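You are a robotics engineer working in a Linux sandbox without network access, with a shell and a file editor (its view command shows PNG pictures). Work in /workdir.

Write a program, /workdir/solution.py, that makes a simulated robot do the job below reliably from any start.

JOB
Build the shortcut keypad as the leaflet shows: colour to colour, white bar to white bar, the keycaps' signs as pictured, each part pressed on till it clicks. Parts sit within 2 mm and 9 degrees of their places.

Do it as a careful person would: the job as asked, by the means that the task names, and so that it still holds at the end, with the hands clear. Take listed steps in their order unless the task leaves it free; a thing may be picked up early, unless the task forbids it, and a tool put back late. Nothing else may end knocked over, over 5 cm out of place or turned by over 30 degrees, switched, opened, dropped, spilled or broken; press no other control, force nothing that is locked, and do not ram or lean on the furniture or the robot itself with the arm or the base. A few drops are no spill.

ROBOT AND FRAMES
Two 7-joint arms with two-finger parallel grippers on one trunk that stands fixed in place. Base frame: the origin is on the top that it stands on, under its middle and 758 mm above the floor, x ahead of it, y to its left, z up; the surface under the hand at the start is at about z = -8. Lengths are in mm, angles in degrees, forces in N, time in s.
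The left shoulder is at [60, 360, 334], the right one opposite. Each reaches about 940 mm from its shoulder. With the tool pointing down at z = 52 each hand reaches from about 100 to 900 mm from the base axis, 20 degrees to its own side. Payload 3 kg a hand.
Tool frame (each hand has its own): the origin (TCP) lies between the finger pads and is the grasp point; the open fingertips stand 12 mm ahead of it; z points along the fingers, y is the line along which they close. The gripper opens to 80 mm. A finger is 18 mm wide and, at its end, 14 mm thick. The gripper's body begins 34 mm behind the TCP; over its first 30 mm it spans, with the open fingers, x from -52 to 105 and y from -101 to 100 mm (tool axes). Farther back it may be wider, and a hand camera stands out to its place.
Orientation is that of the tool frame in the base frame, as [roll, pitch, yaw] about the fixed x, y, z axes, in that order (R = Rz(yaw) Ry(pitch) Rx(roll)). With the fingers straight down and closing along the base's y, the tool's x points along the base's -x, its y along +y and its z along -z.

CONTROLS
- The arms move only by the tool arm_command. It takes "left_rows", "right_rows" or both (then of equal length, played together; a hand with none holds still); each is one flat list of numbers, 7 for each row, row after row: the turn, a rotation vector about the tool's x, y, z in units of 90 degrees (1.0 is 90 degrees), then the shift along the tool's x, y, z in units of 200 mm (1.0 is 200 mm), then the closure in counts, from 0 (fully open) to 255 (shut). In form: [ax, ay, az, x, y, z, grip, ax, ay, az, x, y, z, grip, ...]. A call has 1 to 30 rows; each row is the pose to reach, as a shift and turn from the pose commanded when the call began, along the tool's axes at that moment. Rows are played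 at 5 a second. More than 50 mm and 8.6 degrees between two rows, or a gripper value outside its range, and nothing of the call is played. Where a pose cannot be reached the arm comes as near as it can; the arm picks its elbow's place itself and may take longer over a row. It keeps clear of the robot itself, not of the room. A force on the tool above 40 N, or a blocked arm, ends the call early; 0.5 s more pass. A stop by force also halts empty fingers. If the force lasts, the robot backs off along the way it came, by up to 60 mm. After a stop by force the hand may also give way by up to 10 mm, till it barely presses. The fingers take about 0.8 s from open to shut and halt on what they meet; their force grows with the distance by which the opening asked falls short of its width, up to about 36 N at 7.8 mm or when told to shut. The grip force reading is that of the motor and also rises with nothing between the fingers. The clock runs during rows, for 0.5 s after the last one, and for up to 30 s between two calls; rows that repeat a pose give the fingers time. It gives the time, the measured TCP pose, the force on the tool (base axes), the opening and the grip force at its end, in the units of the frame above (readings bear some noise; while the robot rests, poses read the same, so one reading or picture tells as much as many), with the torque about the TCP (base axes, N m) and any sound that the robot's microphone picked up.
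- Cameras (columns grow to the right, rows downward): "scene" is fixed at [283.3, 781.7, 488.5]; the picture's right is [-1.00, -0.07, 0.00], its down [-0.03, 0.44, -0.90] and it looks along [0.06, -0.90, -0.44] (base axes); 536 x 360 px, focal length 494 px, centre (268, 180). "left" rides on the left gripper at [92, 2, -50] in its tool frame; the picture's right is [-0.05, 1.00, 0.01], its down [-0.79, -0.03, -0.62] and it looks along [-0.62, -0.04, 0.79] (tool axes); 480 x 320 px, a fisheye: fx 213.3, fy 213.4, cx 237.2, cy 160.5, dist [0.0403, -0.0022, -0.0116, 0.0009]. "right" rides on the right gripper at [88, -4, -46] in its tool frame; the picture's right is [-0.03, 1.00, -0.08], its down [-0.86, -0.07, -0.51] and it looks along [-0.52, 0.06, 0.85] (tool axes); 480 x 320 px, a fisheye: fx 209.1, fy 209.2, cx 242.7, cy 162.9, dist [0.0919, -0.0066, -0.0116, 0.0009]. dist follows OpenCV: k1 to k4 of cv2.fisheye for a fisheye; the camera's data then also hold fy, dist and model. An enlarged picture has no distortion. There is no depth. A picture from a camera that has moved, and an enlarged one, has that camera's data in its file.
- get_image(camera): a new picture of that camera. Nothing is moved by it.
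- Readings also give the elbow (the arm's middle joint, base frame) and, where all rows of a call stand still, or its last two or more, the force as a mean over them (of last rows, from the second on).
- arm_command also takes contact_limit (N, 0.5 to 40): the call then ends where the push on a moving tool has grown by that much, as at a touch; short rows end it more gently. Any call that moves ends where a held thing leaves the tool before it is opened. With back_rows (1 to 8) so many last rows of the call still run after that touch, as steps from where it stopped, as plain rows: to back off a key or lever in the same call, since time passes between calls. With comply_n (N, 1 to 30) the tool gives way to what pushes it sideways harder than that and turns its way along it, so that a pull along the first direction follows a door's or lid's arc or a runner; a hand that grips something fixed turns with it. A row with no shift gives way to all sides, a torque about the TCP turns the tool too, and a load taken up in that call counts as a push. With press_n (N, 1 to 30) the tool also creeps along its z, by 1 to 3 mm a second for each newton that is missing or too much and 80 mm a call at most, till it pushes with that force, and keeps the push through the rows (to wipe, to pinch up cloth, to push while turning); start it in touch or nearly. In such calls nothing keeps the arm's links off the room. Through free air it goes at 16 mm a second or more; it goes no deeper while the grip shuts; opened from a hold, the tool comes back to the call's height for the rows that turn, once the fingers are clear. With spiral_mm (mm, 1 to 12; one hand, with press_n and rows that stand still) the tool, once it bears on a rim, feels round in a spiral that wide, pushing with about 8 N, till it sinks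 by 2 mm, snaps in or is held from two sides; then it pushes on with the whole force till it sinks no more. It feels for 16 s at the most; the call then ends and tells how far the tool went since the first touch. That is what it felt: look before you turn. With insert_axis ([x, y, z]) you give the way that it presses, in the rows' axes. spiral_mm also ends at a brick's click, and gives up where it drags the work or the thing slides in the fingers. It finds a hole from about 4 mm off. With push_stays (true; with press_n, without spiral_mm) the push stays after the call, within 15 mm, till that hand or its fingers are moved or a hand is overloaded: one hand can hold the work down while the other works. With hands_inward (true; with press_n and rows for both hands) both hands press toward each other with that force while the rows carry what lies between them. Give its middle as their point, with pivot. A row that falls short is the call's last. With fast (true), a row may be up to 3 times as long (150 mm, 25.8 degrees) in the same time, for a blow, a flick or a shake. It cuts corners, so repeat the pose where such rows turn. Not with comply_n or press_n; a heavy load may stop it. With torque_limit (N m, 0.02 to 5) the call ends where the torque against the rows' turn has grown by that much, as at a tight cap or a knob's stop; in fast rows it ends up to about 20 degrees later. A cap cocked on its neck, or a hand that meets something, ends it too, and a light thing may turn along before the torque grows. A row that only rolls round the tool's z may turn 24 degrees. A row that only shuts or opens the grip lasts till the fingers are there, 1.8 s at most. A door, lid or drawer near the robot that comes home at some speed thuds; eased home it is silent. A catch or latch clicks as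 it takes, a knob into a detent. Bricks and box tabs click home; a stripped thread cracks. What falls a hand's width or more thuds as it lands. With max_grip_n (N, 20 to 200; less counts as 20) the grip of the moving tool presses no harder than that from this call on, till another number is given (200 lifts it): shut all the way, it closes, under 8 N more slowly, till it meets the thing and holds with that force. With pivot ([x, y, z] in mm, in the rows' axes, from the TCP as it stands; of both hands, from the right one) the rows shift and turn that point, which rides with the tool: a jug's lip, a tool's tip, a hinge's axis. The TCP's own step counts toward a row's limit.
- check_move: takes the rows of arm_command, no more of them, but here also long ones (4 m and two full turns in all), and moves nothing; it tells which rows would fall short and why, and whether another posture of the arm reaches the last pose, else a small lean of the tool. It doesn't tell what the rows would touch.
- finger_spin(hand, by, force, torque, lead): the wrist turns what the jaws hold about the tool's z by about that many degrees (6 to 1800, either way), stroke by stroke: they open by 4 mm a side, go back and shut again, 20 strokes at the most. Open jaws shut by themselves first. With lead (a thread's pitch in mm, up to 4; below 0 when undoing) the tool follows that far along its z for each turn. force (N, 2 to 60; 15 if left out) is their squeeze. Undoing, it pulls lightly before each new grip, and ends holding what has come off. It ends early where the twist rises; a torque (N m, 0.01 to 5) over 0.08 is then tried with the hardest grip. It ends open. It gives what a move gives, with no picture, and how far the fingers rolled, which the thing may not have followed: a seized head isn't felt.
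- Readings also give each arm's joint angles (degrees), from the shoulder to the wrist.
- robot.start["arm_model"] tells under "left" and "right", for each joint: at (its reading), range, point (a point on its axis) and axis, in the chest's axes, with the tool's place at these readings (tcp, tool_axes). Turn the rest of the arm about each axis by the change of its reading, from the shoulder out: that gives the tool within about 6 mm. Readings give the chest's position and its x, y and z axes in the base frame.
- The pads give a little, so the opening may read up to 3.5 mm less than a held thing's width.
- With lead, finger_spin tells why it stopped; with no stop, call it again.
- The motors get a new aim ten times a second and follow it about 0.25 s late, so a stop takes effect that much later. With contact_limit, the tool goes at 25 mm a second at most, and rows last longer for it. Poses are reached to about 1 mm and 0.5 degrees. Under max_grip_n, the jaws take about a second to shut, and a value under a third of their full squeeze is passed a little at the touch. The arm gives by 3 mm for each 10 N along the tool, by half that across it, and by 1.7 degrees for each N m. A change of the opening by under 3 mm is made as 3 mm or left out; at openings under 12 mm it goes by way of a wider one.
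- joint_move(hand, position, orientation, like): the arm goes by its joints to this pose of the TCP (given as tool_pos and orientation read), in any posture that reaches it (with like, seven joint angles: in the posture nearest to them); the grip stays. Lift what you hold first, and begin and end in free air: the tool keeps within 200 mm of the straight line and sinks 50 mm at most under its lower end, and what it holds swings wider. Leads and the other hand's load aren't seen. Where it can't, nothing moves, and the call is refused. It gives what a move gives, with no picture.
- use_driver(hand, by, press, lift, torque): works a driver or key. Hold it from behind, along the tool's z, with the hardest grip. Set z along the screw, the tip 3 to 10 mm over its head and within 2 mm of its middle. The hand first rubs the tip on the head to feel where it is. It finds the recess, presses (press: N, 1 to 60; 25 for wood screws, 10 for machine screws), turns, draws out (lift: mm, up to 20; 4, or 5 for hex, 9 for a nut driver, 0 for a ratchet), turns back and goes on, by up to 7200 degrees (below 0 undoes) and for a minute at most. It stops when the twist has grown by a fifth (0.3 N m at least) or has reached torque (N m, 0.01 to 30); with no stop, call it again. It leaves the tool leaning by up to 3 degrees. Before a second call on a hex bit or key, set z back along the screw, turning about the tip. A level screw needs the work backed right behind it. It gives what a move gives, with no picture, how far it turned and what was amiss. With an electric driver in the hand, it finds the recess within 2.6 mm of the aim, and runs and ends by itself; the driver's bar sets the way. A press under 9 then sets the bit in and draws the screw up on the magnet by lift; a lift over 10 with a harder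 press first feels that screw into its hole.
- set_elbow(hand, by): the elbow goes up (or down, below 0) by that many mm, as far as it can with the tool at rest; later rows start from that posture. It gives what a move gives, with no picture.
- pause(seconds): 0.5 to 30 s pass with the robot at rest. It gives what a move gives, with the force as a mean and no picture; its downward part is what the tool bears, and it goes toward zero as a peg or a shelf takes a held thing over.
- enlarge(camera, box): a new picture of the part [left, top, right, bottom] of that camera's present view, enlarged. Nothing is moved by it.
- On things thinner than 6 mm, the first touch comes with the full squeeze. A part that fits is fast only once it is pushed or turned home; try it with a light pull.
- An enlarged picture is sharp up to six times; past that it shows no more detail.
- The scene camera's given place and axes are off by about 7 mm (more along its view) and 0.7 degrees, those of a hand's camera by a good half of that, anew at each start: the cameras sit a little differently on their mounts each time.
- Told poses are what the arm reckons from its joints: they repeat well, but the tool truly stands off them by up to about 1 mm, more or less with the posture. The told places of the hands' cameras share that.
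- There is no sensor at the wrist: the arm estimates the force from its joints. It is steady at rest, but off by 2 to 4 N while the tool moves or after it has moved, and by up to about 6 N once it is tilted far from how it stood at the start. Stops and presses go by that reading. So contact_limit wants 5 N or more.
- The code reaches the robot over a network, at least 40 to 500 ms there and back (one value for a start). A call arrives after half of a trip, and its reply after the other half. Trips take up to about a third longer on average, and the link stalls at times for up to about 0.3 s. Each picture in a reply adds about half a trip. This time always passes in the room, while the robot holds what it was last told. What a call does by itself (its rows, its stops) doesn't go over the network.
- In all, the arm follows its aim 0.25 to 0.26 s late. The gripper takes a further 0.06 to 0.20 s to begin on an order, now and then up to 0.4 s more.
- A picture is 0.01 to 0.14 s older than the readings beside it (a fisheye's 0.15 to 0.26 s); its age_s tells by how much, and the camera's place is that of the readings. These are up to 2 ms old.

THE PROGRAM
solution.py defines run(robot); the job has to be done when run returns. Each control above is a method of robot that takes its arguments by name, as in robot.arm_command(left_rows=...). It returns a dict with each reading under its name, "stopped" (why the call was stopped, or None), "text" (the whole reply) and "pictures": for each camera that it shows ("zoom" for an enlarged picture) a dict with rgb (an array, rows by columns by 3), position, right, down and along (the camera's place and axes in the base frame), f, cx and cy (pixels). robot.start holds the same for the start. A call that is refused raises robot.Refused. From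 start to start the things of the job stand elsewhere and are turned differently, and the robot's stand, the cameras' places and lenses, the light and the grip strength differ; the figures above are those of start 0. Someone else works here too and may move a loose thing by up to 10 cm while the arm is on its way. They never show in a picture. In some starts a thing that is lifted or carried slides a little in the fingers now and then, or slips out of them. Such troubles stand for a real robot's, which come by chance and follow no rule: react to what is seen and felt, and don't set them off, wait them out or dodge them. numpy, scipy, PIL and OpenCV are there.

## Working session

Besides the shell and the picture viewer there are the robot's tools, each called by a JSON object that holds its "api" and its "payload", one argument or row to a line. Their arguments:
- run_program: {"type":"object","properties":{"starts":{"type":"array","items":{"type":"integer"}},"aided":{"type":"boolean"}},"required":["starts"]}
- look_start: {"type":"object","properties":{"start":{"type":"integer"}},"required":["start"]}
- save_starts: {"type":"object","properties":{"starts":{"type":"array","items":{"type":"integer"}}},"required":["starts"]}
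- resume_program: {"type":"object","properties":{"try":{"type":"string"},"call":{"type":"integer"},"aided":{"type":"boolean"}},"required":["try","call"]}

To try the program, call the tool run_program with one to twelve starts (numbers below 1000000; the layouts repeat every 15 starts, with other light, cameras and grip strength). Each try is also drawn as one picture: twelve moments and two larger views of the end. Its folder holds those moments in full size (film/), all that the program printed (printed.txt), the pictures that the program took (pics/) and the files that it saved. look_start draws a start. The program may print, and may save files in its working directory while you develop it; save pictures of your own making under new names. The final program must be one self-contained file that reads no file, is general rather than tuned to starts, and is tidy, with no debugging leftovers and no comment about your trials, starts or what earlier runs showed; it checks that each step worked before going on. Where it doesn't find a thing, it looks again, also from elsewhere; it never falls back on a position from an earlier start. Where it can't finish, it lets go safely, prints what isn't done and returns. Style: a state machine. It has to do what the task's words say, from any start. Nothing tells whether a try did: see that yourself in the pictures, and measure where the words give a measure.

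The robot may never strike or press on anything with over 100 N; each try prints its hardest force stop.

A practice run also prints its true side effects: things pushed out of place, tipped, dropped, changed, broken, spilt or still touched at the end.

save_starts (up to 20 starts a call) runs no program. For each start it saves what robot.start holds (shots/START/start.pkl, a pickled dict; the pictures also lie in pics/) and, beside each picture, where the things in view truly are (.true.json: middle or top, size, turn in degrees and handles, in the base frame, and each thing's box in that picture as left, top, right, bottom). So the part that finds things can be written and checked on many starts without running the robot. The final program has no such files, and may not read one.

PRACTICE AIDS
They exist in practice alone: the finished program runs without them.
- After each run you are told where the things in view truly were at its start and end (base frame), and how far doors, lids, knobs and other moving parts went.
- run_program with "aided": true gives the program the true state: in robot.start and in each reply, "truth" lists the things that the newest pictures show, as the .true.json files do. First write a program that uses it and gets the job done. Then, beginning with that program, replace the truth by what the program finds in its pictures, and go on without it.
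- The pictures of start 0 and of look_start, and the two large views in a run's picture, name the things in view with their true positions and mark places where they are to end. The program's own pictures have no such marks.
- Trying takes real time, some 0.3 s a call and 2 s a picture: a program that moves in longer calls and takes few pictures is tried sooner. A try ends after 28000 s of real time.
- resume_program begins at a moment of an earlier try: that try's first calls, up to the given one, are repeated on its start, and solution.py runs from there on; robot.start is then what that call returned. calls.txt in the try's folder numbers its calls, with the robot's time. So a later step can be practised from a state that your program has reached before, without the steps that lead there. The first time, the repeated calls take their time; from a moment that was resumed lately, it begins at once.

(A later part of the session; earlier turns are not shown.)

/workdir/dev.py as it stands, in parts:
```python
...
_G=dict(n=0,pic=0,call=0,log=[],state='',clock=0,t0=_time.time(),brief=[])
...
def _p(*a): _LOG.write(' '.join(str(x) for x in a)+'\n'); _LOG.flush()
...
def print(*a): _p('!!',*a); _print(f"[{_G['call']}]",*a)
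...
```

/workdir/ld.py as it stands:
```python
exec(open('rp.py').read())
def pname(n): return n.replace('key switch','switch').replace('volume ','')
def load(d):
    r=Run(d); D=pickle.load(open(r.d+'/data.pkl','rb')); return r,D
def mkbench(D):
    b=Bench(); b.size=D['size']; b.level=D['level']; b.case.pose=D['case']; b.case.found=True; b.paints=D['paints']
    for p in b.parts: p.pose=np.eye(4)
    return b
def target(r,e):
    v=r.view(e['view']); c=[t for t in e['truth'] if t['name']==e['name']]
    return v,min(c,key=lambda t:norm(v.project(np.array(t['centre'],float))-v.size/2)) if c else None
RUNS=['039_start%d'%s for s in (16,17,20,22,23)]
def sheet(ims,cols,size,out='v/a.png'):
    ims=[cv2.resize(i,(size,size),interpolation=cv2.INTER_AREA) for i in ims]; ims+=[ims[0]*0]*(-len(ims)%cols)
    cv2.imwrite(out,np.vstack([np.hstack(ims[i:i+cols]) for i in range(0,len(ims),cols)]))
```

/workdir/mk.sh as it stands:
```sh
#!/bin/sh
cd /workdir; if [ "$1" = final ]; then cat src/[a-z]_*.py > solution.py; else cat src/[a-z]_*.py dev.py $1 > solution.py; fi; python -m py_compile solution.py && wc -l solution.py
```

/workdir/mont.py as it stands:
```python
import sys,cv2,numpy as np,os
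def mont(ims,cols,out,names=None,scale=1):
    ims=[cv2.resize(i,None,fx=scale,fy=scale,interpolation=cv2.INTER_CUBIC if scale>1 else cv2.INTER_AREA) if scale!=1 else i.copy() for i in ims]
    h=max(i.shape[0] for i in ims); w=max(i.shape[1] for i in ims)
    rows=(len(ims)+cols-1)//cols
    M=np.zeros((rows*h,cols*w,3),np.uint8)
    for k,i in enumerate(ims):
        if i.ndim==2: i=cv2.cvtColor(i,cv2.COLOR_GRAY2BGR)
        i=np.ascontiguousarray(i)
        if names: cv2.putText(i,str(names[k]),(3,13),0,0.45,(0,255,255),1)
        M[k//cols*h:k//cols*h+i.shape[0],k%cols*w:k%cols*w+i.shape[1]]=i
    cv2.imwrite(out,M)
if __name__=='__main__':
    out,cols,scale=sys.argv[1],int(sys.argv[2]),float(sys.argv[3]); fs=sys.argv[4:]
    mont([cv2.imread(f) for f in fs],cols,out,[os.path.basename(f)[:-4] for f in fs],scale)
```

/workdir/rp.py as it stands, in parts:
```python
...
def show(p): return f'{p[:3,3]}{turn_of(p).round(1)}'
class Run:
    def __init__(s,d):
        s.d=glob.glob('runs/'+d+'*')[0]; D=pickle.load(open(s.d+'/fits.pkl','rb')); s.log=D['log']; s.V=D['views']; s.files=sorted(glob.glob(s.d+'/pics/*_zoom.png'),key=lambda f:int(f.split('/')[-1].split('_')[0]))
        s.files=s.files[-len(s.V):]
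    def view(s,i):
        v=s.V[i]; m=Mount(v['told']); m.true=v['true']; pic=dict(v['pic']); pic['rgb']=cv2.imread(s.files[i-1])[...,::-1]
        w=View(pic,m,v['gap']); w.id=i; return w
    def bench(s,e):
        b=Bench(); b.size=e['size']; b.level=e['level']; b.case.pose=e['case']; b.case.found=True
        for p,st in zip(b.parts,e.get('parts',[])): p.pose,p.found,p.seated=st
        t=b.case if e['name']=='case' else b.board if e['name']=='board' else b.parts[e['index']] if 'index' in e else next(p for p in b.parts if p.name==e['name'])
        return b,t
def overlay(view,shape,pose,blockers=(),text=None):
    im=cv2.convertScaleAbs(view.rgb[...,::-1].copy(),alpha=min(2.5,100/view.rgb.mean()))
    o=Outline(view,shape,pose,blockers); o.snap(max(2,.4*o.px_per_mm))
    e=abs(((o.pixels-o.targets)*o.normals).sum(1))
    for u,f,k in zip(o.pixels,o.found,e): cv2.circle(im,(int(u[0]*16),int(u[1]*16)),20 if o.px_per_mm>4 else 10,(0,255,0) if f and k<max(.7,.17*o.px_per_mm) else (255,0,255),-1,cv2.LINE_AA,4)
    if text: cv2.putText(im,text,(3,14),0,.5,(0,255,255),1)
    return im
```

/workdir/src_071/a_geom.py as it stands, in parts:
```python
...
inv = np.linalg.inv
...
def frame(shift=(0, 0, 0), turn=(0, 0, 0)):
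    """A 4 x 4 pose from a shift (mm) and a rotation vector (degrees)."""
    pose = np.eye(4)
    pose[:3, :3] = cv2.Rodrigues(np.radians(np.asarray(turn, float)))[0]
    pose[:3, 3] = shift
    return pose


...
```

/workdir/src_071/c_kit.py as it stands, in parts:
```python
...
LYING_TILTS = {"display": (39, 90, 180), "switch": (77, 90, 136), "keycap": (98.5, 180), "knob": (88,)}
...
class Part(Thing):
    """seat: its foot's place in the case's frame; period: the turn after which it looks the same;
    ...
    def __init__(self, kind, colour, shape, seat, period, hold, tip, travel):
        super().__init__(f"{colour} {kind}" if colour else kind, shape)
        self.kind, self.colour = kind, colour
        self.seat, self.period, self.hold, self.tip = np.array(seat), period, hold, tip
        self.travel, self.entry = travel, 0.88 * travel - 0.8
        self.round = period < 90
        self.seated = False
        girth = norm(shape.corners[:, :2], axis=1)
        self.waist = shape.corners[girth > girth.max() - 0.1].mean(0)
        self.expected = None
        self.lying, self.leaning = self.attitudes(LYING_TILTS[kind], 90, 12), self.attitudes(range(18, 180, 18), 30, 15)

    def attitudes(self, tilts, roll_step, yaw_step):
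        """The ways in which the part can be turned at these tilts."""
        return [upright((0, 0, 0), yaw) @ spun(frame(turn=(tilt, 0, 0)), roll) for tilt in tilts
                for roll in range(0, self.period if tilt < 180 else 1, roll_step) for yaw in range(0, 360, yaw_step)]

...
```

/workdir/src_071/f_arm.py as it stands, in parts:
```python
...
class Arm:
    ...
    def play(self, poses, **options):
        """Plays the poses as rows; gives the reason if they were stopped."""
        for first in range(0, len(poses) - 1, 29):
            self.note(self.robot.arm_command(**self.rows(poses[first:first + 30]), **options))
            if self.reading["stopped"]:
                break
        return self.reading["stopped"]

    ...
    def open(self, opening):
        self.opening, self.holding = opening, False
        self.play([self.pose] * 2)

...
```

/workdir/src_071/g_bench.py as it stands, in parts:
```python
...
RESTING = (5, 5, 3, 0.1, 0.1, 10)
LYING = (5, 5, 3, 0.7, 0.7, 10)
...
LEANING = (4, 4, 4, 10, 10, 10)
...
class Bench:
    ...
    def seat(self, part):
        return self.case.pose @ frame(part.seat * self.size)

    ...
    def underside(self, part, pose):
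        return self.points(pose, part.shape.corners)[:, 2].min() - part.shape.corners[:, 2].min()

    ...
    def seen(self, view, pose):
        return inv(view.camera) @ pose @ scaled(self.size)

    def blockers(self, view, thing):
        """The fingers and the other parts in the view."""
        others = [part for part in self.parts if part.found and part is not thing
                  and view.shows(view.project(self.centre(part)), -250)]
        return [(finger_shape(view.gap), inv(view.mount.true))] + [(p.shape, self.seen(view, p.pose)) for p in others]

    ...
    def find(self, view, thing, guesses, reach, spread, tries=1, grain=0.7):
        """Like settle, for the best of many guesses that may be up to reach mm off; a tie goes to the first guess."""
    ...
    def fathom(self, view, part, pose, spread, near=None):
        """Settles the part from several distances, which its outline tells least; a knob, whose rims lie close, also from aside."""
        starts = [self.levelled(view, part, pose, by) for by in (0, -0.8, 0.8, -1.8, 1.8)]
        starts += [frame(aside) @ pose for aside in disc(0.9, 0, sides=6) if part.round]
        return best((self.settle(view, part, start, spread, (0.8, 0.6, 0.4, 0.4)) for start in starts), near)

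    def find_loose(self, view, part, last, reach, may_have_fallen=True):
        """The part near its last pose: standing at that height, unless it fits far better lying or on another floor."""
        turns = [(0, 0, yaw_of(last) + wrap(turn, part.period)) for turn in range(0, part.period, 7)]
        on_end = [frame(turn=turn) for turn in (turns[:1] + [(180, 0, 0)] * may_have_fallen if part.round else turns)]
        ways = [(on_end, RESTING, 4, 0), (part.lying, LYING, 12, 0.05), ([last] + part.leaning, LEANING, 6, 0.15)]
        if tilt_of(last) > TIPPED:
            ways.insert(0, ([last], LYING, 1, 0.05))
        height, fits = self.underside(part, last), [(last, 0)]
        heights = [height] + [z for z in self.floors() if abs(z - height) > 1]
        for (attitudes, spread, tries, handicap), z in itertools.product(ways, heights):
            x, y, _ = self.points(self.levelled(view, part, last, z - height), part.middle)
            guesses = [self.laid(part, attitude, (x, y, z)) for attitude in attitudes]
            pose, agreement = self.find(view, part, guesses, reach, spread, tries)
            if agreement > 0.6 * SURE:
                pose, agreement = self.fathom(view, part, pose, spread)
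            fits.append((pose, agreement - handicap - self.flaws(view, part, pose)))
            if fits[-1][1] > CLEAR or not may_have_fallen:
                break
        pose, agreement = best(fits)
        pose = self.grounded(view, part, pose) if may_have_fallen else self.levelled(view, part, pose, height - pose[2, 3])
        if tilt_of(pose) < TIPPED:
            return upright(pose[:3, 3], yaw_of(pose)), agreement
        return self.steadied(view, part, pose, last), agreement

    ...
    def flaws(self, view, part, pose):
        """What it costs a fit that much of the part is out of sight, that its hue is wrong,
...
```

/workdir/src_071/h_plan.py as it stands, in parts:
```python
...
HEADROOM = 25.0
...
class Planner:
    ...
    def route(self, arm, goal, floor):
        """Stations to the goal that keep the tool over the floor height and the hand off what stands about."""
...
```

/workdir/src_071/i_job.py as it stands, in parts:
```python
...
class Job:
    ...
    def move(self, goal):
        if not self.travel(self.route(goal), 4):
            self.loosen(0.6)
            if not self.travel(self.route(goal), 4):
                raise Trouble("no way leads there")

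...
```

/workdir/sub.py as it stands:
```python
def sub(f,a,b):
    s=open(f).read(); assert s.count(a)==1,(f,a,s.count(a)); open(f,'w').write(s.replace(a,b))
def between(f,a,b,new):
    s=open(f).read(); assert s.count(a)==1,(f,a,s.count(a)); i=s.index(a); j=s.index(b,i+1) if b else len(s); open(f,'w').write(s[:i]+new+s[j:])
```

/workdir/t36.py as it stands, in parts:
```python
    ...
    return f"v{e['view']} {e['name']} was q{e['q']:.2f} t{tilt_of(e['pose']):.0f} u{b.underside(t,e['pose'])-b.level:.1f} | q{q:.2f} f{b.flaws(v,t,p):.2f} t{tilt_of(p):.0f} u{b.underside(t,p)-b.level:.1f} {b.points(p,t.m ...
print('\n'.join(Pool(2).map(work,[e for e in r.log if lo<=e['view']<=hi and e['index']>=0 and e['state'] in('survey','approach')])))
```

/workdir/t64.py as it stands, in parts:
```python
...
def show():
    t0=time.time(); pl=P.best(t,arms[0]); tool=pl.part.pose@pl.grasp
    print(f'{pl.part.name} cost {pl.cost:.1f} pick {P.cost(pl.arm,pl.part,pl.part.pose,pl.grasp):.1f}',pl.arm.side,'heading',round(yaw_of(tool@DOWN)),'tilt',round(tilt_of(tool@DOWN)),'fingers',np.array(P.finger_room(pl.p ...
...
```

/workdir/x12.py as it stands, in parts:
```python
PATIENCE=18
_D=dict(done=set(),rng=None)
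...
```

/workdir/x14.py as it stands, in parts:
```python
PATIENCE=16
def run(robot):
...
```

```bash
cd /workdir && kill -- -$(cat /tmp/bash_jobs.1000/feb554d5dc9d/pid); cat > e.py <<'E'
from sub import *
sub('rp.py','''class Run:''','''_att=Part.attitudes; _AC={}
def _cached(self,tilts,a,b):
    k=(tuple(tilts),a,b,self.period)
    if k not in _AC: _AC[k]=_att(self,tilts,a,b)
    return _AC[k]
Part.attitudes=_cached
import functools
for _n in 'board case switch cap knob display'.split(): globals()[_n+'_shape']=functools.lru_cache(None)(globals()[_n+'_shape'])
class Run:''')
E
python e.py; time timeout 500 python t76.py
```

```text
182 display T37: v33 q0.72 | v34 q0.74 | v35 q0.79 | 
182 display T37: v36 q0.84 | v37 q0.85 | 
182 display T37: v38 q0.75**t90e23 | v39 q0.75 | v40 q0.72 | v41 q0.94 | 
182 green switch T90: v79 q0.84 | v80 q0.83 | 
182 green keycap T50: v143 q0.94 | v144 q0.94 | 
182 blue keycap T180: v182 q0.85 | v183 q0.90 | 
182 blue keycap T180: v184 q0.79 | v185 q0.86 | 
182 blue keycap T180: v186 q0.85 | v187 q0.85 | v188 q0.95 | 
182 blue keycap T98: v189 q0.84**t119e6 | v190 q0.94 | v191 q0.93 | v192 q0.95 | 
182 knob T86: v220 q0.87 | v221 q0.82 | v222 q0.75 | 
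184 display T41: v34 q0.49**t90e68 | v42 q0.54**t89e60 | v43 q0.59**t90e58 | v44 q0.56**t91e74 | v50 q0.46**t91e116 | 
184 yellow switch T0: v59 q0.51**t114e129 | v60 q0.76**t78e129 | v61 q0.72**t77e129 | v62 q0.93**t77e129 | 
184 red switch T0: v105 q0.49**t136e268 | v111 q0.76**t136e100 | v112 q0.54**t136e100 | 
184 red switch T0: v113 q0.73**t136e76 | v114 q0.71**t136e76 | v115 q0.80**t136e76 | 
184 red switch T0: v116 q0.76**t78e75 | v117 q0.95**t78e74 | 
184 purple switch T0: v139 q0.89**t90e203 | v140 q0.83**t90e203 | 
184 orange switch T136: v161 q0.89 | v162 q0.70 | 
184 orange switch T136: v163 q0.80 | v164 q0.89 | 
184 orange switch T136: v165 q0.87 | v166 q0.76 | 
184 orange switch T136: v167 q0.88 | v168 q0.70 | 
184 orange switch T136: v169 q0.86 | v170 q0.72 | 
184 orange switch T136: v171 q0.84 | v172 q0.91 | 
184 orange switch T136: v173 q0.86 | v174 q0.77 | 
184 orange switch T136: v175 q0.88 | v176 q0.65 | 
184 green keycap T98: v199 q0.71 | v200 q0.71 | 
184 green keycap T98: v207 q0.93 | v208 q0.95 | v209 q0.90 | 
184 green keycap T98: v210 q0.95 | v211 q0.90 | 
184 green keycap T98: v212 q0.82 | v213 q0.75 | 
184 green keycap T98: v214 q0.85 | v215 q0.76 | v216 q0.79 | v217 q0.80 | 
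185 yellow switch T0: v34 q0.00**t0e30 | 
185 yellow switch T45: v44 q0.38**t78e7 | v50 q0.61 | v51 q0.70 | v52 q0.71 | v53 q0.69 | 
185 purple switch T128: v91 q0.79 | v92 q0.81 | v93 q0.75 | v94 q0.86 | 
185 purple switch T90: v95 q0.90 | v96 q0.76 | v97 q0.84 | 
185 orange switch T80: v116 q0.90 | v117 q0.80 | 
185 orange switch T90: v120 q0.77 | v121 q0.83 | 
185 orange switch T90: v122 q0.66 | v123 q0.81 | 
185 orange switch T77: v124 q0.83 | v125 q0.74 | 
185 red keycap T98: v176 q0.95 | v177 q0.82 | 
185 red keycap T98: v178 q0.76 | v179 q0.93 | v180 q0.95 | 
185 orange keycap T180: v202 q0.84 | v203 q0.76 | 
185 orange keycap T98: v204 q0.86**t118e3 | v205 q0.84 | v206 q0.91 | v207 q0.89 | 
186 orange switch T136: v92 q0.79 | v93 q0.76 | v94 q0.76 | 
186 orange switch T90: v95 q0.86 | v96 q0.75 | v97 q0.75 | 
186 blue switch T90: v116 q0.76 | v117 q0.45 | 
186 blue switch T77: v118 q0.91 | v119 q0.89 | 
186 yellow keycap T98: v138 q0.90 | v139 q0.95 | 
186 green keycap T98: v154 q0.80 | v155 q0.92 | 
186 orange keycap T180: v188 q0.73 | v189 q0.38 | 
186 orange keycap T98: v190 q0.77 | v191 q0.82 | v192 q0.95 | 
187 red switch T90: v68 q0.78 | v69 q0.77 | 
187 orange switch T90: v96 q0.80 | v97 q0.79 | 
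187 blue switch T136: v115 q0.80 | v116 q0.81 | 
187 blue switch T90: v117 q0.93 | v118 q0.85 | v119 q0.90 | 
187 yellow keycap T180: v138 q0.83 | v139 q0.83 | v140 q0.88 | v141 q0.95 | v142 q0.78 | v143 q0.95 | 
187 yellow keycap T180: v150 q0.92 | v151 q0.80 | v152 q0.75 | 
187 yellow keycap T98: v153 q0.86**t119e5 | v154 q0.93 | v155 q0.93 | v156 q0.91 | 
187 blue keycap T180: v202 q0.85 | v203 q0.85 | 
187 blue keycap T180: v204 q0.95 | v205 q0.95 | v206 q0.92 | 
187 blue keycap T98: v207 q0.95 | v208 q0.83 | v209 q0.95 | 
188 display T180: v33 q0.69 | v34 q0.73 | 
188 display T180: v35 q0.79 | v36 q0.84 | v37 q0.66 | 
188 display T180: v38 q0.76 | v39 q0.75 | v40 q0.80 | 
188 display T180: v41 q0.68**t91e20 | v42 q0.79 | v43 q0.82 | v44 q0.74 | 
188 display T180: v45 q0.71 | v46 q0.74 | v47 q0.82 | 
188 yellow switch T136: v53 q0.85 | v54 q0.81 | 
188 yellow switch T90: v55 q0.75 | v56 q0.87 | v57 q0.92 | 
188 yellow switch T90: v58 q0.81 | v59 q0.91 | v60 q0.78 | 
188 green switch T0: v72 q0.21**t0e14 | 
188 purple switch T136: v113 q0.66 | v114 q0.58 | 
188 purple switch T90: v115 q0.95 | 
188 purple switch T90: v120 q0.90 | v121 q0.88 | 
188 purple switch T90: v122 q0.89 | v123 q0.89 | 
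188 purple switch T90: v124 q0.95 | v125 q0.89 | 
188 purple switch T90: v126 q0.91 | v127 q0.85 | 
188 blue keycap T98: v201 q0.95 | v202 q0.89 | 
188 blue keycap T98: v203 q0.95 | v204 q0.94 | 
188 blue keycap T98: v205 q0.77 | v206 q0.90 | 
188 blue keycap T98: v207 q0.73 | v208 q0.70 | 
188 blue keycap T98: v209 q0.85 | v210 q0.95 | 
188 blue keycap T98: v211 q0.95 | v212 q0.95 | 
188 blue keycap T98: v213 q0.91 | v214 q0.95 | 
188 blue keycap T98: v215 q0.82 | v216 q0.81 | 
188 knob T180: v240 q0.87 | v247 q0.55**t90e74 | v248 q0.67**t88e75 | v249 q0.62**t88e73 | v259 q0.35**t74e72 | v266 q0.52**t90e74 | v267 q0.68**t90e72 | v268 q0.38**t89e72 | 
189 yellow switch T136: v51 q0.82 | v52 q0.89 | 
189 yellow switch T90: v53 q0.87 | v54 q0.88 | v55 q0.88 | 
189 green switch T136: v74 q0.68 | v75 q0.85 | 
189 green switch T90: v76 q0.83 | v77 q0.71 | 
189 red switch T90: v102 q0.91 | v103 q0.92 | v104 q0.94 | 
189 red switch T90: v107 q0.77 | v108 q0.73 | 
189 purple switch T77: v126 q0.78 | v127 q0.75 | 
189 yellow keycap T98: v172 q0.84**t97e4 | v173 q0.89 | 
189 red keycap T98: v196 q0.84 | v197 q0.93 | v198 q0.88 | 
189 purple keycap T0: v209 q0.54**t99e22 | 
189 orange keycap T98: v226 q0.93 | v227 q0.94 | 
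189 orange keycap T47: v242 q0.75 | v243 q0.85 | 
189 orange keycap T47: v245 q0.79 | v246 q0.89 | 
189 knob T12: v275 q0.67 | v276 q0.75 | v277 q0.88 | 
190 purple switch T90: v71 q0.86 | v72 q0.70 | v73 q0.82 | 
190 knob T86: v161 q0.72 | v162 q0.77 | 
191 display T37: v41 q0.84 | v42 q0.86 | 
191 display T37: v43 q0.86 | v44 q0.95 | 
191 green switch T90: v84 q0.53**t0e169 | v85 q0.50**t0e167 | v95 q0.69 | 
192 display T10: v50 q0.67**t179e60 | v51 q0.77**t179e61 | 
192 display T180: v52 q0.67 | v53 q0.65 | v54 q0.72 | 
192 display T157: v55 q0.52**t90e11 | 
192 display T180: v58 q0.77 | v59 q0.61 | v60 q0.76 | 
192 purple switch T90: v100 q0.89 | v101 q0.84 | 
192 purple switch T90: v102 q0.89 | v103 q0.83 | 
193 red switch T90: v68 q0.85 | v69 q0.81 | v70 q0.88 | 
193 red switch T90: v71 q0.85 | v72 q0.89 | v73 q0.87 | 
193 purple switch T90: v90 q0.82 | v91 q0.84 | 
193 purple switch T77: v92 q0.89 | v93 q0.94 | 
193 orange switch T136: v113 q0.82 | v114 q0.78 | 
193 orange switch T90: v115 q0.89 | v116 q0.84 | v117 q0.88 | 
193 red keycap T0: v163 q0.00**t0e60 | 
193 blue keycap T98: v195 q0.93 | v196 q0.95 | 
196 red switch T136: v66 q0.83 | v67 q0.65 | 
196 red switch T90: v68 q0.82 | v69 q0.76 | v70 q0.78 | 
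196 purple switch T90: v95 q0.84 | v96 q0.90 | 
196 green keycap T0: v153 q0.00**t0e44 | 
196 blue keycap T98: v194 q0.95 | v195 q0.95 | 
real	0m1.087s
user	0m1.155s
sys	0m0.053s
```

```bash
cd /workdir && cat > t77.py <<'E'
exec(open('ld.py').read())
r=Run('071_start195')
true=[e for e in r.log if e['view']==83][0]['pose']
B=[x for x in r.log if x['name']=='board']
ims=[]
for e in r.log:
    if e['view'] in (56,58,60,66,67,68,69,71,74,81,82,83) and e['q']>.3:
        b,t=r.bench(e); b.board.pose=B[0]['pose']; v=r.view(e['view'])
        p,q=b.find(v,t,[true],4,LEANING); p,q=b.fathom(v,t,p,LEANING)
        print(e['view'],'was',round(e['q'],2),'true raw',round(q,2),'flaws',round(b.flaws(v,t,p),2),show(inv(b.seat(t))@p),round(b.underside(t,p)-b.level,1))
        ims.append(overlay(v,t.shape,b.seen(v,p),b.blockers(v,t),str(e['view'])))
sheet([i for i in ims],4,330)
E
python t77.py
```

```text
56 was 0.42 true raw 0.62 flaws 0.0 [-3.42 -0.18  3.48][ 0.8 26.2  0.4] -4.1
58 was 0.46 true raw 0.87 flaws 0.0 [-4.37  1.1   3.63][-0.1 23.6  0.2] -3.6
60 was 0.57 true raw 0.72 flaws 0.0 [-2.43 -0.49  6.72][-0.2 25.3 -0.3] -0.7
66 was 0.54 true raw 0.89 flaws 0.0 [-2.71  0.78  4.53][-0.2 23.6  0. ] -2.7
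67 was 0.58 true raw 0.95 flaws 0.0 [-3.62  0.78  4.64][-0.4 23.3 -0.3] -2.6
68 was 0.54 true raw 0.94 flaws 0.0 [-3.49  0.97  4.46][-0.4 23.2 -0.3] -2.8
69 was 0.65 true raw 0.9 flaws 0.0 [-3.48  1.    4.16][-0.3 23.5 -0.2] -3.1
71 was 0.52 true raw 0.75 flaws 0.0 [-4.55 -0.05  6.77][ 0.  22.7 -0. ] -0.4
74 was 0.57 true raw 0.9 flaws 0.0 [-4.45  0.52  4.16][-0.4 23.4 -0.1] -3.1
81 was 0.59 true raw 0.93 flaws 0.0 [-3.1   0.15  5.49][ 0.2 23.  -0.1] -1.7
82 was 0.64 true raw 0.97 flaws 0.0 [-3.91  0.18  3.37][-0.2 24.5  0.1] -4.0
83 was 0.71 true raw 0.87 flaws 0.0 [-4.04  0.31  3.75][-0.2 23.2  0.1] -3.5
```

View /workdir/v/a.png

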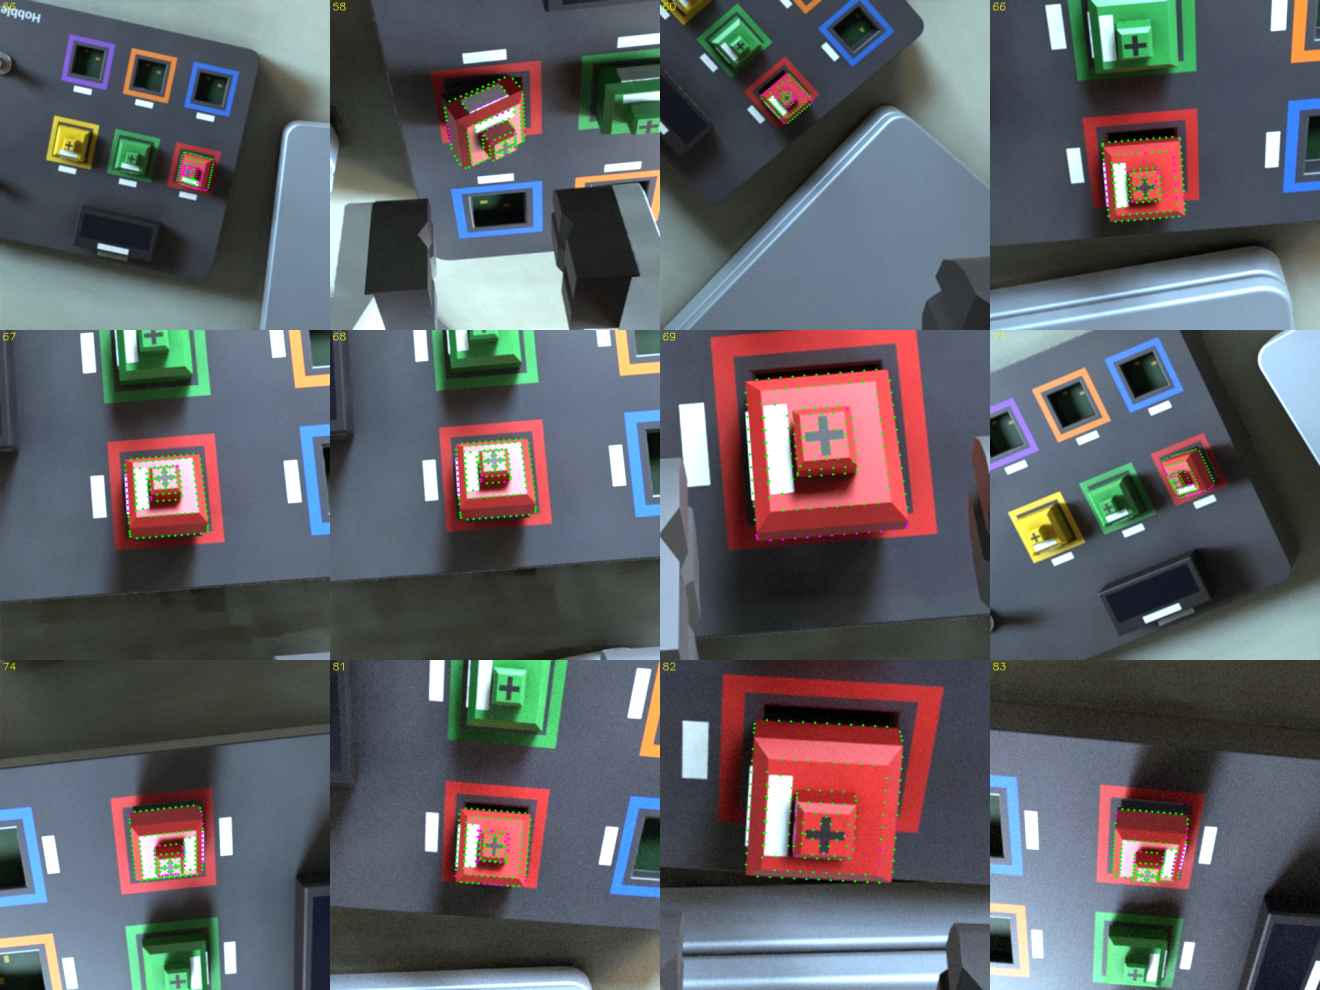

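```bash
cd /workdir && cat > e.py <<'E'
from sub import *
sub('src/c_kit.py','''        self.lying, self.leaning = self.attitudes(LYING_TILTS[kind], 90, 12), self.attitudes(range(18, 180, 18), 30, 15)
''','''        self.lying = self.attitudes(LYING_TILTS[kind], 90, 12)
        self.cocked, self.leaning = self.attitudes((14, 26, 40), 30, 10), self.attitudes(range(54, 180, 18), 30, 15)
''')
sub('src/g_bench.py','''        ways = [(on_end, RESTING, 4, 0), (part.lying, LYING, 12, 0.05), ([last] + part.leaning, LEANING, 6, 0.15)]
''','''        ways = [(on_end, RESTING, 4, 0), (part.lying, LYING, 12, 0.05),
                ([last] + part.cocked, LEANING, 6, 0.12), (part.leaning, LEANING, 6, 0.15)]
''')
E
python e.py; sed -i "s/in('survey','approach')\])))/in('survey','approach') and e['q']>=float((sys.argv+[0])[4])])))/" t36.py; time timeout 570 python t36.py 071_start195 56 83 0.3
```

```text
v56 red switch was q0.42 t0 u-0.3 | q0.64 f0.00 t19 u-0.3 [258.71 193.26  20.51] 15.1s
v58 red switch was q0.46 t0 u-0.3 | q0.75 f0.00 t24 u-3.6 [260.97 193.93  17.4 ] 5.4s
v60 red switch was q0.57 t0 u-0.3 | q0.59 f0.00 t25 u-0.3 [258.8  192.12  20.77] 15.9s
v66 red switch was q0.54 t136 u-0.3 | q0.76 f0.00 t24 u-0.3 [259.69 190.75  20.72] 4.4s
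v67 red switch was q0.58 t138 u3.7 | q0.82 f0.00 t23 u-0.3 [260.57 193.4   20.74] 4.5s
v68 red switch was q0.54 t138 u3.7 | q0.81 f0.00 t23 u-0.3 [260.73 193.29  20.73] 5.9s
v69 red switch was q0.65 t162 u10.3 | q0.78 f0.00 t24 u-3.1 [260.65 193.11  17.98] 3.9s
v71 red switch was q0.52 t0 u10.3 | q0.64 f0.00 t23 u-0.3 [259.9  194.59  20.67] 15.8s
v74 red switch was q0.57 t0 u-0.3 | q0.77 f0.00 t23 u-0.3 [260.56 194.94  20.74] 7.2s
v81 red switch was q0.59 t0 u-0.3 | q0.81 f0.00 t23 u-0.3 [260.25 192.46  20.64] 5.4s
v82 red switch was q0.64 t138 u-0.3 | q0.85 f0.00 t24 u-4.0 [260.6  193.52  16.99] 4.0s
v83 red switch was q0.71 t23 u-3.5 | q0.74 f0.00 t23 u-3.5 [260.81 193.76  17.43] 17.3s
real	1m2.217s
user	1m44.623s
sys	0m0.173s
```

```bash
cd /workdir && for r in 040 041 042 043 044 045 046 047 048 049 050 052 053 059 065 071; do grep -H "left the tool" runs/${r}_*/log.txt | grep -v "!!" | sed 's/runs.//; s/.log.txt: *//; s/the commanded.*//; s/F \[.*gap//' | cut -c1-150; done; cat x6.py x7.py x11.py
```

```text
040_start17#630 6r {'press_n': 12, 'spiral_mm': 2} [311.3, 144.6, 32.2]  11.6 ['the left tool went since the first touch: [-0.2, -0.5, 0.2]', 'stopped
040_start17#1125 2r  [374.3, 35.7, 8.5]  10.4 ['stopped in row 2 (left hand): the held thing left the tool; 
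040_start17#1151 2r  [376.5, 37.8, 8.0]  10.4 ['stopped in row 2 (left hand): the held thing left the tool; 
040_start17#1177 2r  [374.0, 37.3, 8.4]  10.4 ['stopped in row 2 (left hand): the held thing left the tool; 
040_start22#509 4r  [228.2, 89.5, 49.9]  18.8 ['stopped in row 3 (left hand): the held thing left the tool; 
042_start104#438 21r  [208.7, 41.5, 53.9]  17.2 ['stopped in row 15 (right hand): the held thing left the tool; 
042_start93#617 15r  [348.0, -300.1, 52.3]  17.2 ['stopped in row 5 (right hand): the held thing left the tool; 
043_start26#985 7r  [335.1, 183.7, 30.8]  16.6 ['stopped in row 6 (left hand): the held thing left the tool; 
043_start29#822 14r  [198.2, 57.5, 55.8]  16.8 ['stopped in row 8 (right hand): the held thing left the tool; 
044_start19#1092 2r  [233.0, -196.0, 39.2]  10.4 ['stopped in row 2 (left hand): the held thing left the tool; 
044_start29#463 21r  [221.5, 8.8, 55.4]  19.2 ['stopped in row 13 (right hand): the held thing left the tool; 
045_start105#249 30r  [206.0, 128.6, 55.6]  12.4 ['stopped in row 28 (right hand): the held thing left the tool; 
045_start105#274 2r  [222.5, 143.5, 27.1]  15.4 ['stopped in row 2 (right hand): the held thing left the tool; 
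045_start113#386 5r  [311.9, 92.0, 34.4]  16.3 ['stopped in row 4 (left hand): the held thing left the tool; 
047_start108#462 10r  [299.9, -200.4, 56.5]  9.3 ['stopped in row 8 (right hand): the held thing left the tool; 
048_start121#821 14r  [352.6, -301.4, 55.0]  15.3 ['stopped in row 7 (right hand): the held thing left the tool; 
049_start137#391 9r  [334.0, 92.6, 50.3]  18.4 ['stopped in row 8 (left hand): the held thing left the tool; 
049_start137#407 2r  [350.4, 97.4, 28.8]  16.0 ['stopped in row 2 (left hand): the held thing left the tool; 
050_start149#132 26r  [189.7, 90.9, 59.7]  10.6 ['stopped in row 24 (left hand): the held thing left the tool; 
050_start153#482 22r  [315.5, -297.0, 57.6]  11.7 ['stopped in row 11 (right hand): the held thing left the tool; 
052_start156#251 24r  [244.9, 65.4, 58.2]  11.6 ['stopped in row 16 (left hand): the held thing left the tool; 
052_start157#567 4r {'contact_limit': 12.5} [276.1, 146.2, 35.7]  17.0 ['stopped in row 3 (left hand): the held thing left the tool; 
052_start160#341 28r  [196.6, 41.2, 58.0]  12.2 ['stopped in row 22 (left hand): the held thing left the tool; 
052_start161#506 4r  [352.9, -51.9, 55.2]  15.9 ['stopped in row 4 (right hand): the held thing left the tool; 
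053_start156#528 13r  [314.2, 8.9, 54.6]  11.6 ['stopped in row 6 (left hand): the held thing left the tool; 
053_start165#176 15r  [251.3, 162.0, 54.5]  12.0 ['stopped in row 15 (left hand): the held thing left the tool; 
059_start172#417 4r  [259.4, 98.5, 42.8]  14.5 ['stopped in row 1 (left hand): the held thing left the tool; 
059_start173#552 10r  [368.9, 90.6, 56.2]  14.2 ['stopped in row 6 (left hand): the held thing left the tool; 
059_start183#270 27r  [316.7, -157.3, 182.7]  11.9 ['heard: thud', 'stopped in row 9 (right hand): the held thing left the tool; 
065_start190#487 4r  [194.8, 113.3, 39.3]  18.7 ['stopped in row 4 (left hand): the held thing left the tool; 
065_start196#134 joint_move [ 77  12 -29 162  37  10  -9] [130.1, -239.0, 629.1] stopped (right hand): the held thing left the tool; 
071_start195#220 joint_move [ 110    8  -50  172   66    7 -114] [88.0, 249.1, 640.0] stopped (left hand): the held thing left the tool; 
071_start199#351 22r  [243.4, -43.8, 63.9]  11.7 ['stopped in row 8 (left hand): the held thing left the tool; 
071_start208#516 9r  [254.6, 41.0, 55.5]  18.0 ['stopped in row 4 (left hand): the held thing left the tool; 
071_start208#535 13r  [250.9, 46.4, 55.5]  18.4 ['stopped in row 5 (left hand): the held thing left the tool; 
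PATIENCE=22
_D=dict(done=set(),rng=None)
@_wrap(Job,'carry')
def _(old,self):
    b,arm,part=self.bench,self.arm,self.plan.part; i=b.parts.index(part)
    if _D['rng'] is None: _D['rng']=np.random.default_rng(int(abs(b.case.pose[0,3])*100))
    rng=_D['rng']
    if i in _D['done'] or rng.random()>(.3 if i<7 else .45): _D['done'].add(i); return old(self)
    _D['done'].add(i)
    place=arm.pose[:3,3]+rng.uniform(0.1,1)*(self.goal()-arm.pose)[:3,3]
    goal=tool_pose((*place[:2],b.level+62),yaw_of(arm.pose@DOWN),rng.uniform(25,62))
    if not self.route(goal): return old(self)
    self.move(goal); arm.open(arm.gap+12); arm.play([arm.pose]*3); arm.go(tool_pose(goal[:3,3],yaw_of(goal@DOWN)),slack=20)
    _G['brief'].append('DROP '+part.name)
    raise Trouble('dropped '+part.name)
@_wrap(Job,'finish')
def _(old,self):
    part=next((p for p in self.bench.parts if not p.seated),None)
    if part is None or self.arm.holding: return old(self)
    print('GAVE UP',part.name); self.rounds=self.surveys=0; self.planner.mishaps=[]
    for p in self.bench.parts:
        if p is part or part.kind=='switch' and p.colour==part.colour: p.seated=True; p.found=False
    return self.choose
_old_getattr=_Spy.__getattr__
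def _ga(s,n):
    f=_old_getattr(s,n)
    def g(**k):
        r=f(**k)
        if r.get('truth'): _D['truth']=r['truth']
        return r
    return g
_Spy.__getattr__=_ga
_rec0=_rec
def _rec(self,view,thing,guess,r,what):
    _rec0(self,view,thing,guess,r,what)
    c=[t for t in _D.get('truth',[]) if t['name'].replace('key switch','switch').replace('volume ','')==thing.name]
    if c:
        m=self.points(r[0],thing.middle); t=min(c,key=lambda t:norm(m-t['centre'])); _p('      TRUTH tilt',t['tilt'],'err',(m-t['centre']).round(1))
PATIENCE=22
_D=dict(done=set(),rng=None)
@_wrap(Job,'carry')
def _(old,self):
    b,arm,part=self.bench,self.arm,self.plan.part; i=b.parts.index(part)
    if _D['rng'] is None: _D['rng']=np.random.default_rng(int(abs(b.case.pose[0,3])*100))
    rng=_D['rng']
    if i in _D['done'] or rng.random()>(1.1 if i==0 else .3 if i<7 else .25): _D['done'].add(i); return old(self)
    _D['done'].add(i)
    place=arm.pose[:3,3]+rng.uniform(0.1,1)*(self.goal()-arm.pose)[:3,3]
    goal=tool_pose((*place[:2],b.level+62),yaw_of(arm.pose@DOWN),rng.uniform(25,62))
    if not self.route(goal): return old(self)
    self.move(goal); arm.open(arm.gap+12); arm.play([arm.pose]*3); arm.go(tool_pose(goal[:3,3],yaw_of(goal@DOWN)),slack=20)
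    _G['brief'].append('DROP '+part.name)
    raise Trouble('dropped '+part.name)
@_wrap(Job,'finish')
def _(old,self):
    part=next((p for p in self.bench.parts if not p.seated),None)
    if part is None or self.arm.holding: return old(self)
    print('GAVE UP',part.name); self.rounds=self.surveys=0; self.planner.mishaps=[]
    for p in self.bench.parts:
        if p is part or part.kind=='switch' and p.colour==part.colour: p.seated=True; p.found=False
    return self.choose
_old_getattr=_Spy.__getattr__
def _ga(s,n):
    f=_old_getattr(s,n)
    def g(**k):
        r=f(**k)
        if r.get('truth'): _D['truth']=r['truth']
        return r
    return g
_Spy.__getattr__=_ga
_rec0=_rec
def _rec(self,view,thing,guess,r,what):
    _rec0(self,view,thing,guess,r,what)
    c=[t for t in _D.get('truth',[]) if t['name'].replace('key switch','switch').replace('volume ','')==thing.name]
    if c:
        m=self.points(r[0],thing.middle); t=min(c,key=lambda t:norm(m-t['centre'])); _p('      TRUTH tilt',t['tilt'],'err',(m-t['centre']).round(1))
PATIENCE=22
_D=dict(done=set(),rng=None)
@_wrap(Job,'carry')
def _(old,self):
    b,arm,part=self.bench,self.arm,self.plan.part; i=b.parts.index(part)
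    if _D['rng'] is None: _D['rng']=np.random.default_rng(int(abs(b.case.pose[0,3])*100))
    rng=_D['rng']
    if i in _D['done'] or rng.random()>(.15 if i==0 else .3): _D['done'].add(i); return old(self)
    _D['done'].add(i)
    thing,top=(b.case,CASE_TOP) if rng.random()<.7 else (b.board,BOARD_TOP)
    line=np.linspace(arm.pose[:3,3],self.goal()[:3,3],200); loc=apply(inv(thing.pose),line)[:,:2]/b.size
    d=norm(loc-np.clip(loc,top.min(0)[:2],top.max(0)[:2]),axis=1); place=line[np.argmin(abs(d-rng.uniform(4,20)))]
    goal=tool_pose((*place[:2],b.level+45),yaw_of(arm.pose@DOWN),rng.uniform(0,15))
    if not self.route(goal): return old(self)
    self.move(goal); arm.open(arm.gap+12); arm.play([arm.pose]*3); arm.go(tool_pose(goal[:3,3],yaw_of(goal@DOWN)),slack=20)
    _G['brief'].append('DROP '+part.name)
    raise Trouble('dropped '+part.name)
@_wrap(Job,'finish')
def _(old,self):
    part=next((p for p in self.bench.parts if not p.seated),None)
    if part is None or self.arm.holding: return old(self)
    print('GAVE UP',part.name); self.rounds=self.surveys=0; self.planner.mishaps=[]
    for p in self.bench.parts:
        if p is part or part.kind=='switch' and p.colour==part.colour: p.seated=True; p.found=False
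    return self.choose
_old_getattr=_Spy.__getattr__
def _ga(s,n):
    f=_old_getattr(s,n)
    def g(**k):
        r=f(**k)
        if r.get('truth'): _D['truth']=r['truth']
        return r
    return g
_Spy.__getattr__=_ga
_rec0=_rec
def _rec(self,view,thing,guess,r,what):
    _rec0(self,view,thing,guess,r,what)
    c=[t for t in _D.get('truth',[]) if t['name'].replace('key switch','switch').replace('volume ','')==thing.name]
    if c:
        m=self.points(r[0],thing.middle); t=min(c,key=lambda t:norm(m-t['centre'])); _p('      TRUTH tilt',t['tilt'],'err',(m-t['centre']).round(1))
```

```bash
cd /workdir && python - <<'E'
s=open('x12.py').read()
a=s.index("    if i in _D['done']"); b=s.index("    _G['brief']")
s=s[:a]+'''    if i in _D['done'] or rng.random()>(.7 if i==0 else .45 if i<7 else .45): _D['done'].add(i); return old(self)
    _D['done'].add(i)
    far=rng.random()<.5; r=rng.uniform(3,14) if far else rng.uniform(0,2.5); a=rng.uniform(0,6.3)
    seat=self.goal()@self.held
    goal=frame((r*np.cos(a),r*np.sin(a),(HEADROOM-part.seat[2])*(1 if far else rng.uniform(.6,1))))@seat@frame(turn=(*rng.normal(0,2.5,2),rng.normal(0,6 if far else 1.5)))@inv(self.held)
    if not self.route(goal): return old(self)
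    self.move(goal); arm.open(arm.gap+6); arm.play([arm.pose]*3)
    _p('   DROPPED',part.name,round(r,1))
'''+s[b:]
s=s.replace("PATIENCE=18","PATIENCE=16")
open('x15.py','w').write(s)
E
./mk.sh x15.py
```

```text
2211 solution.py
```

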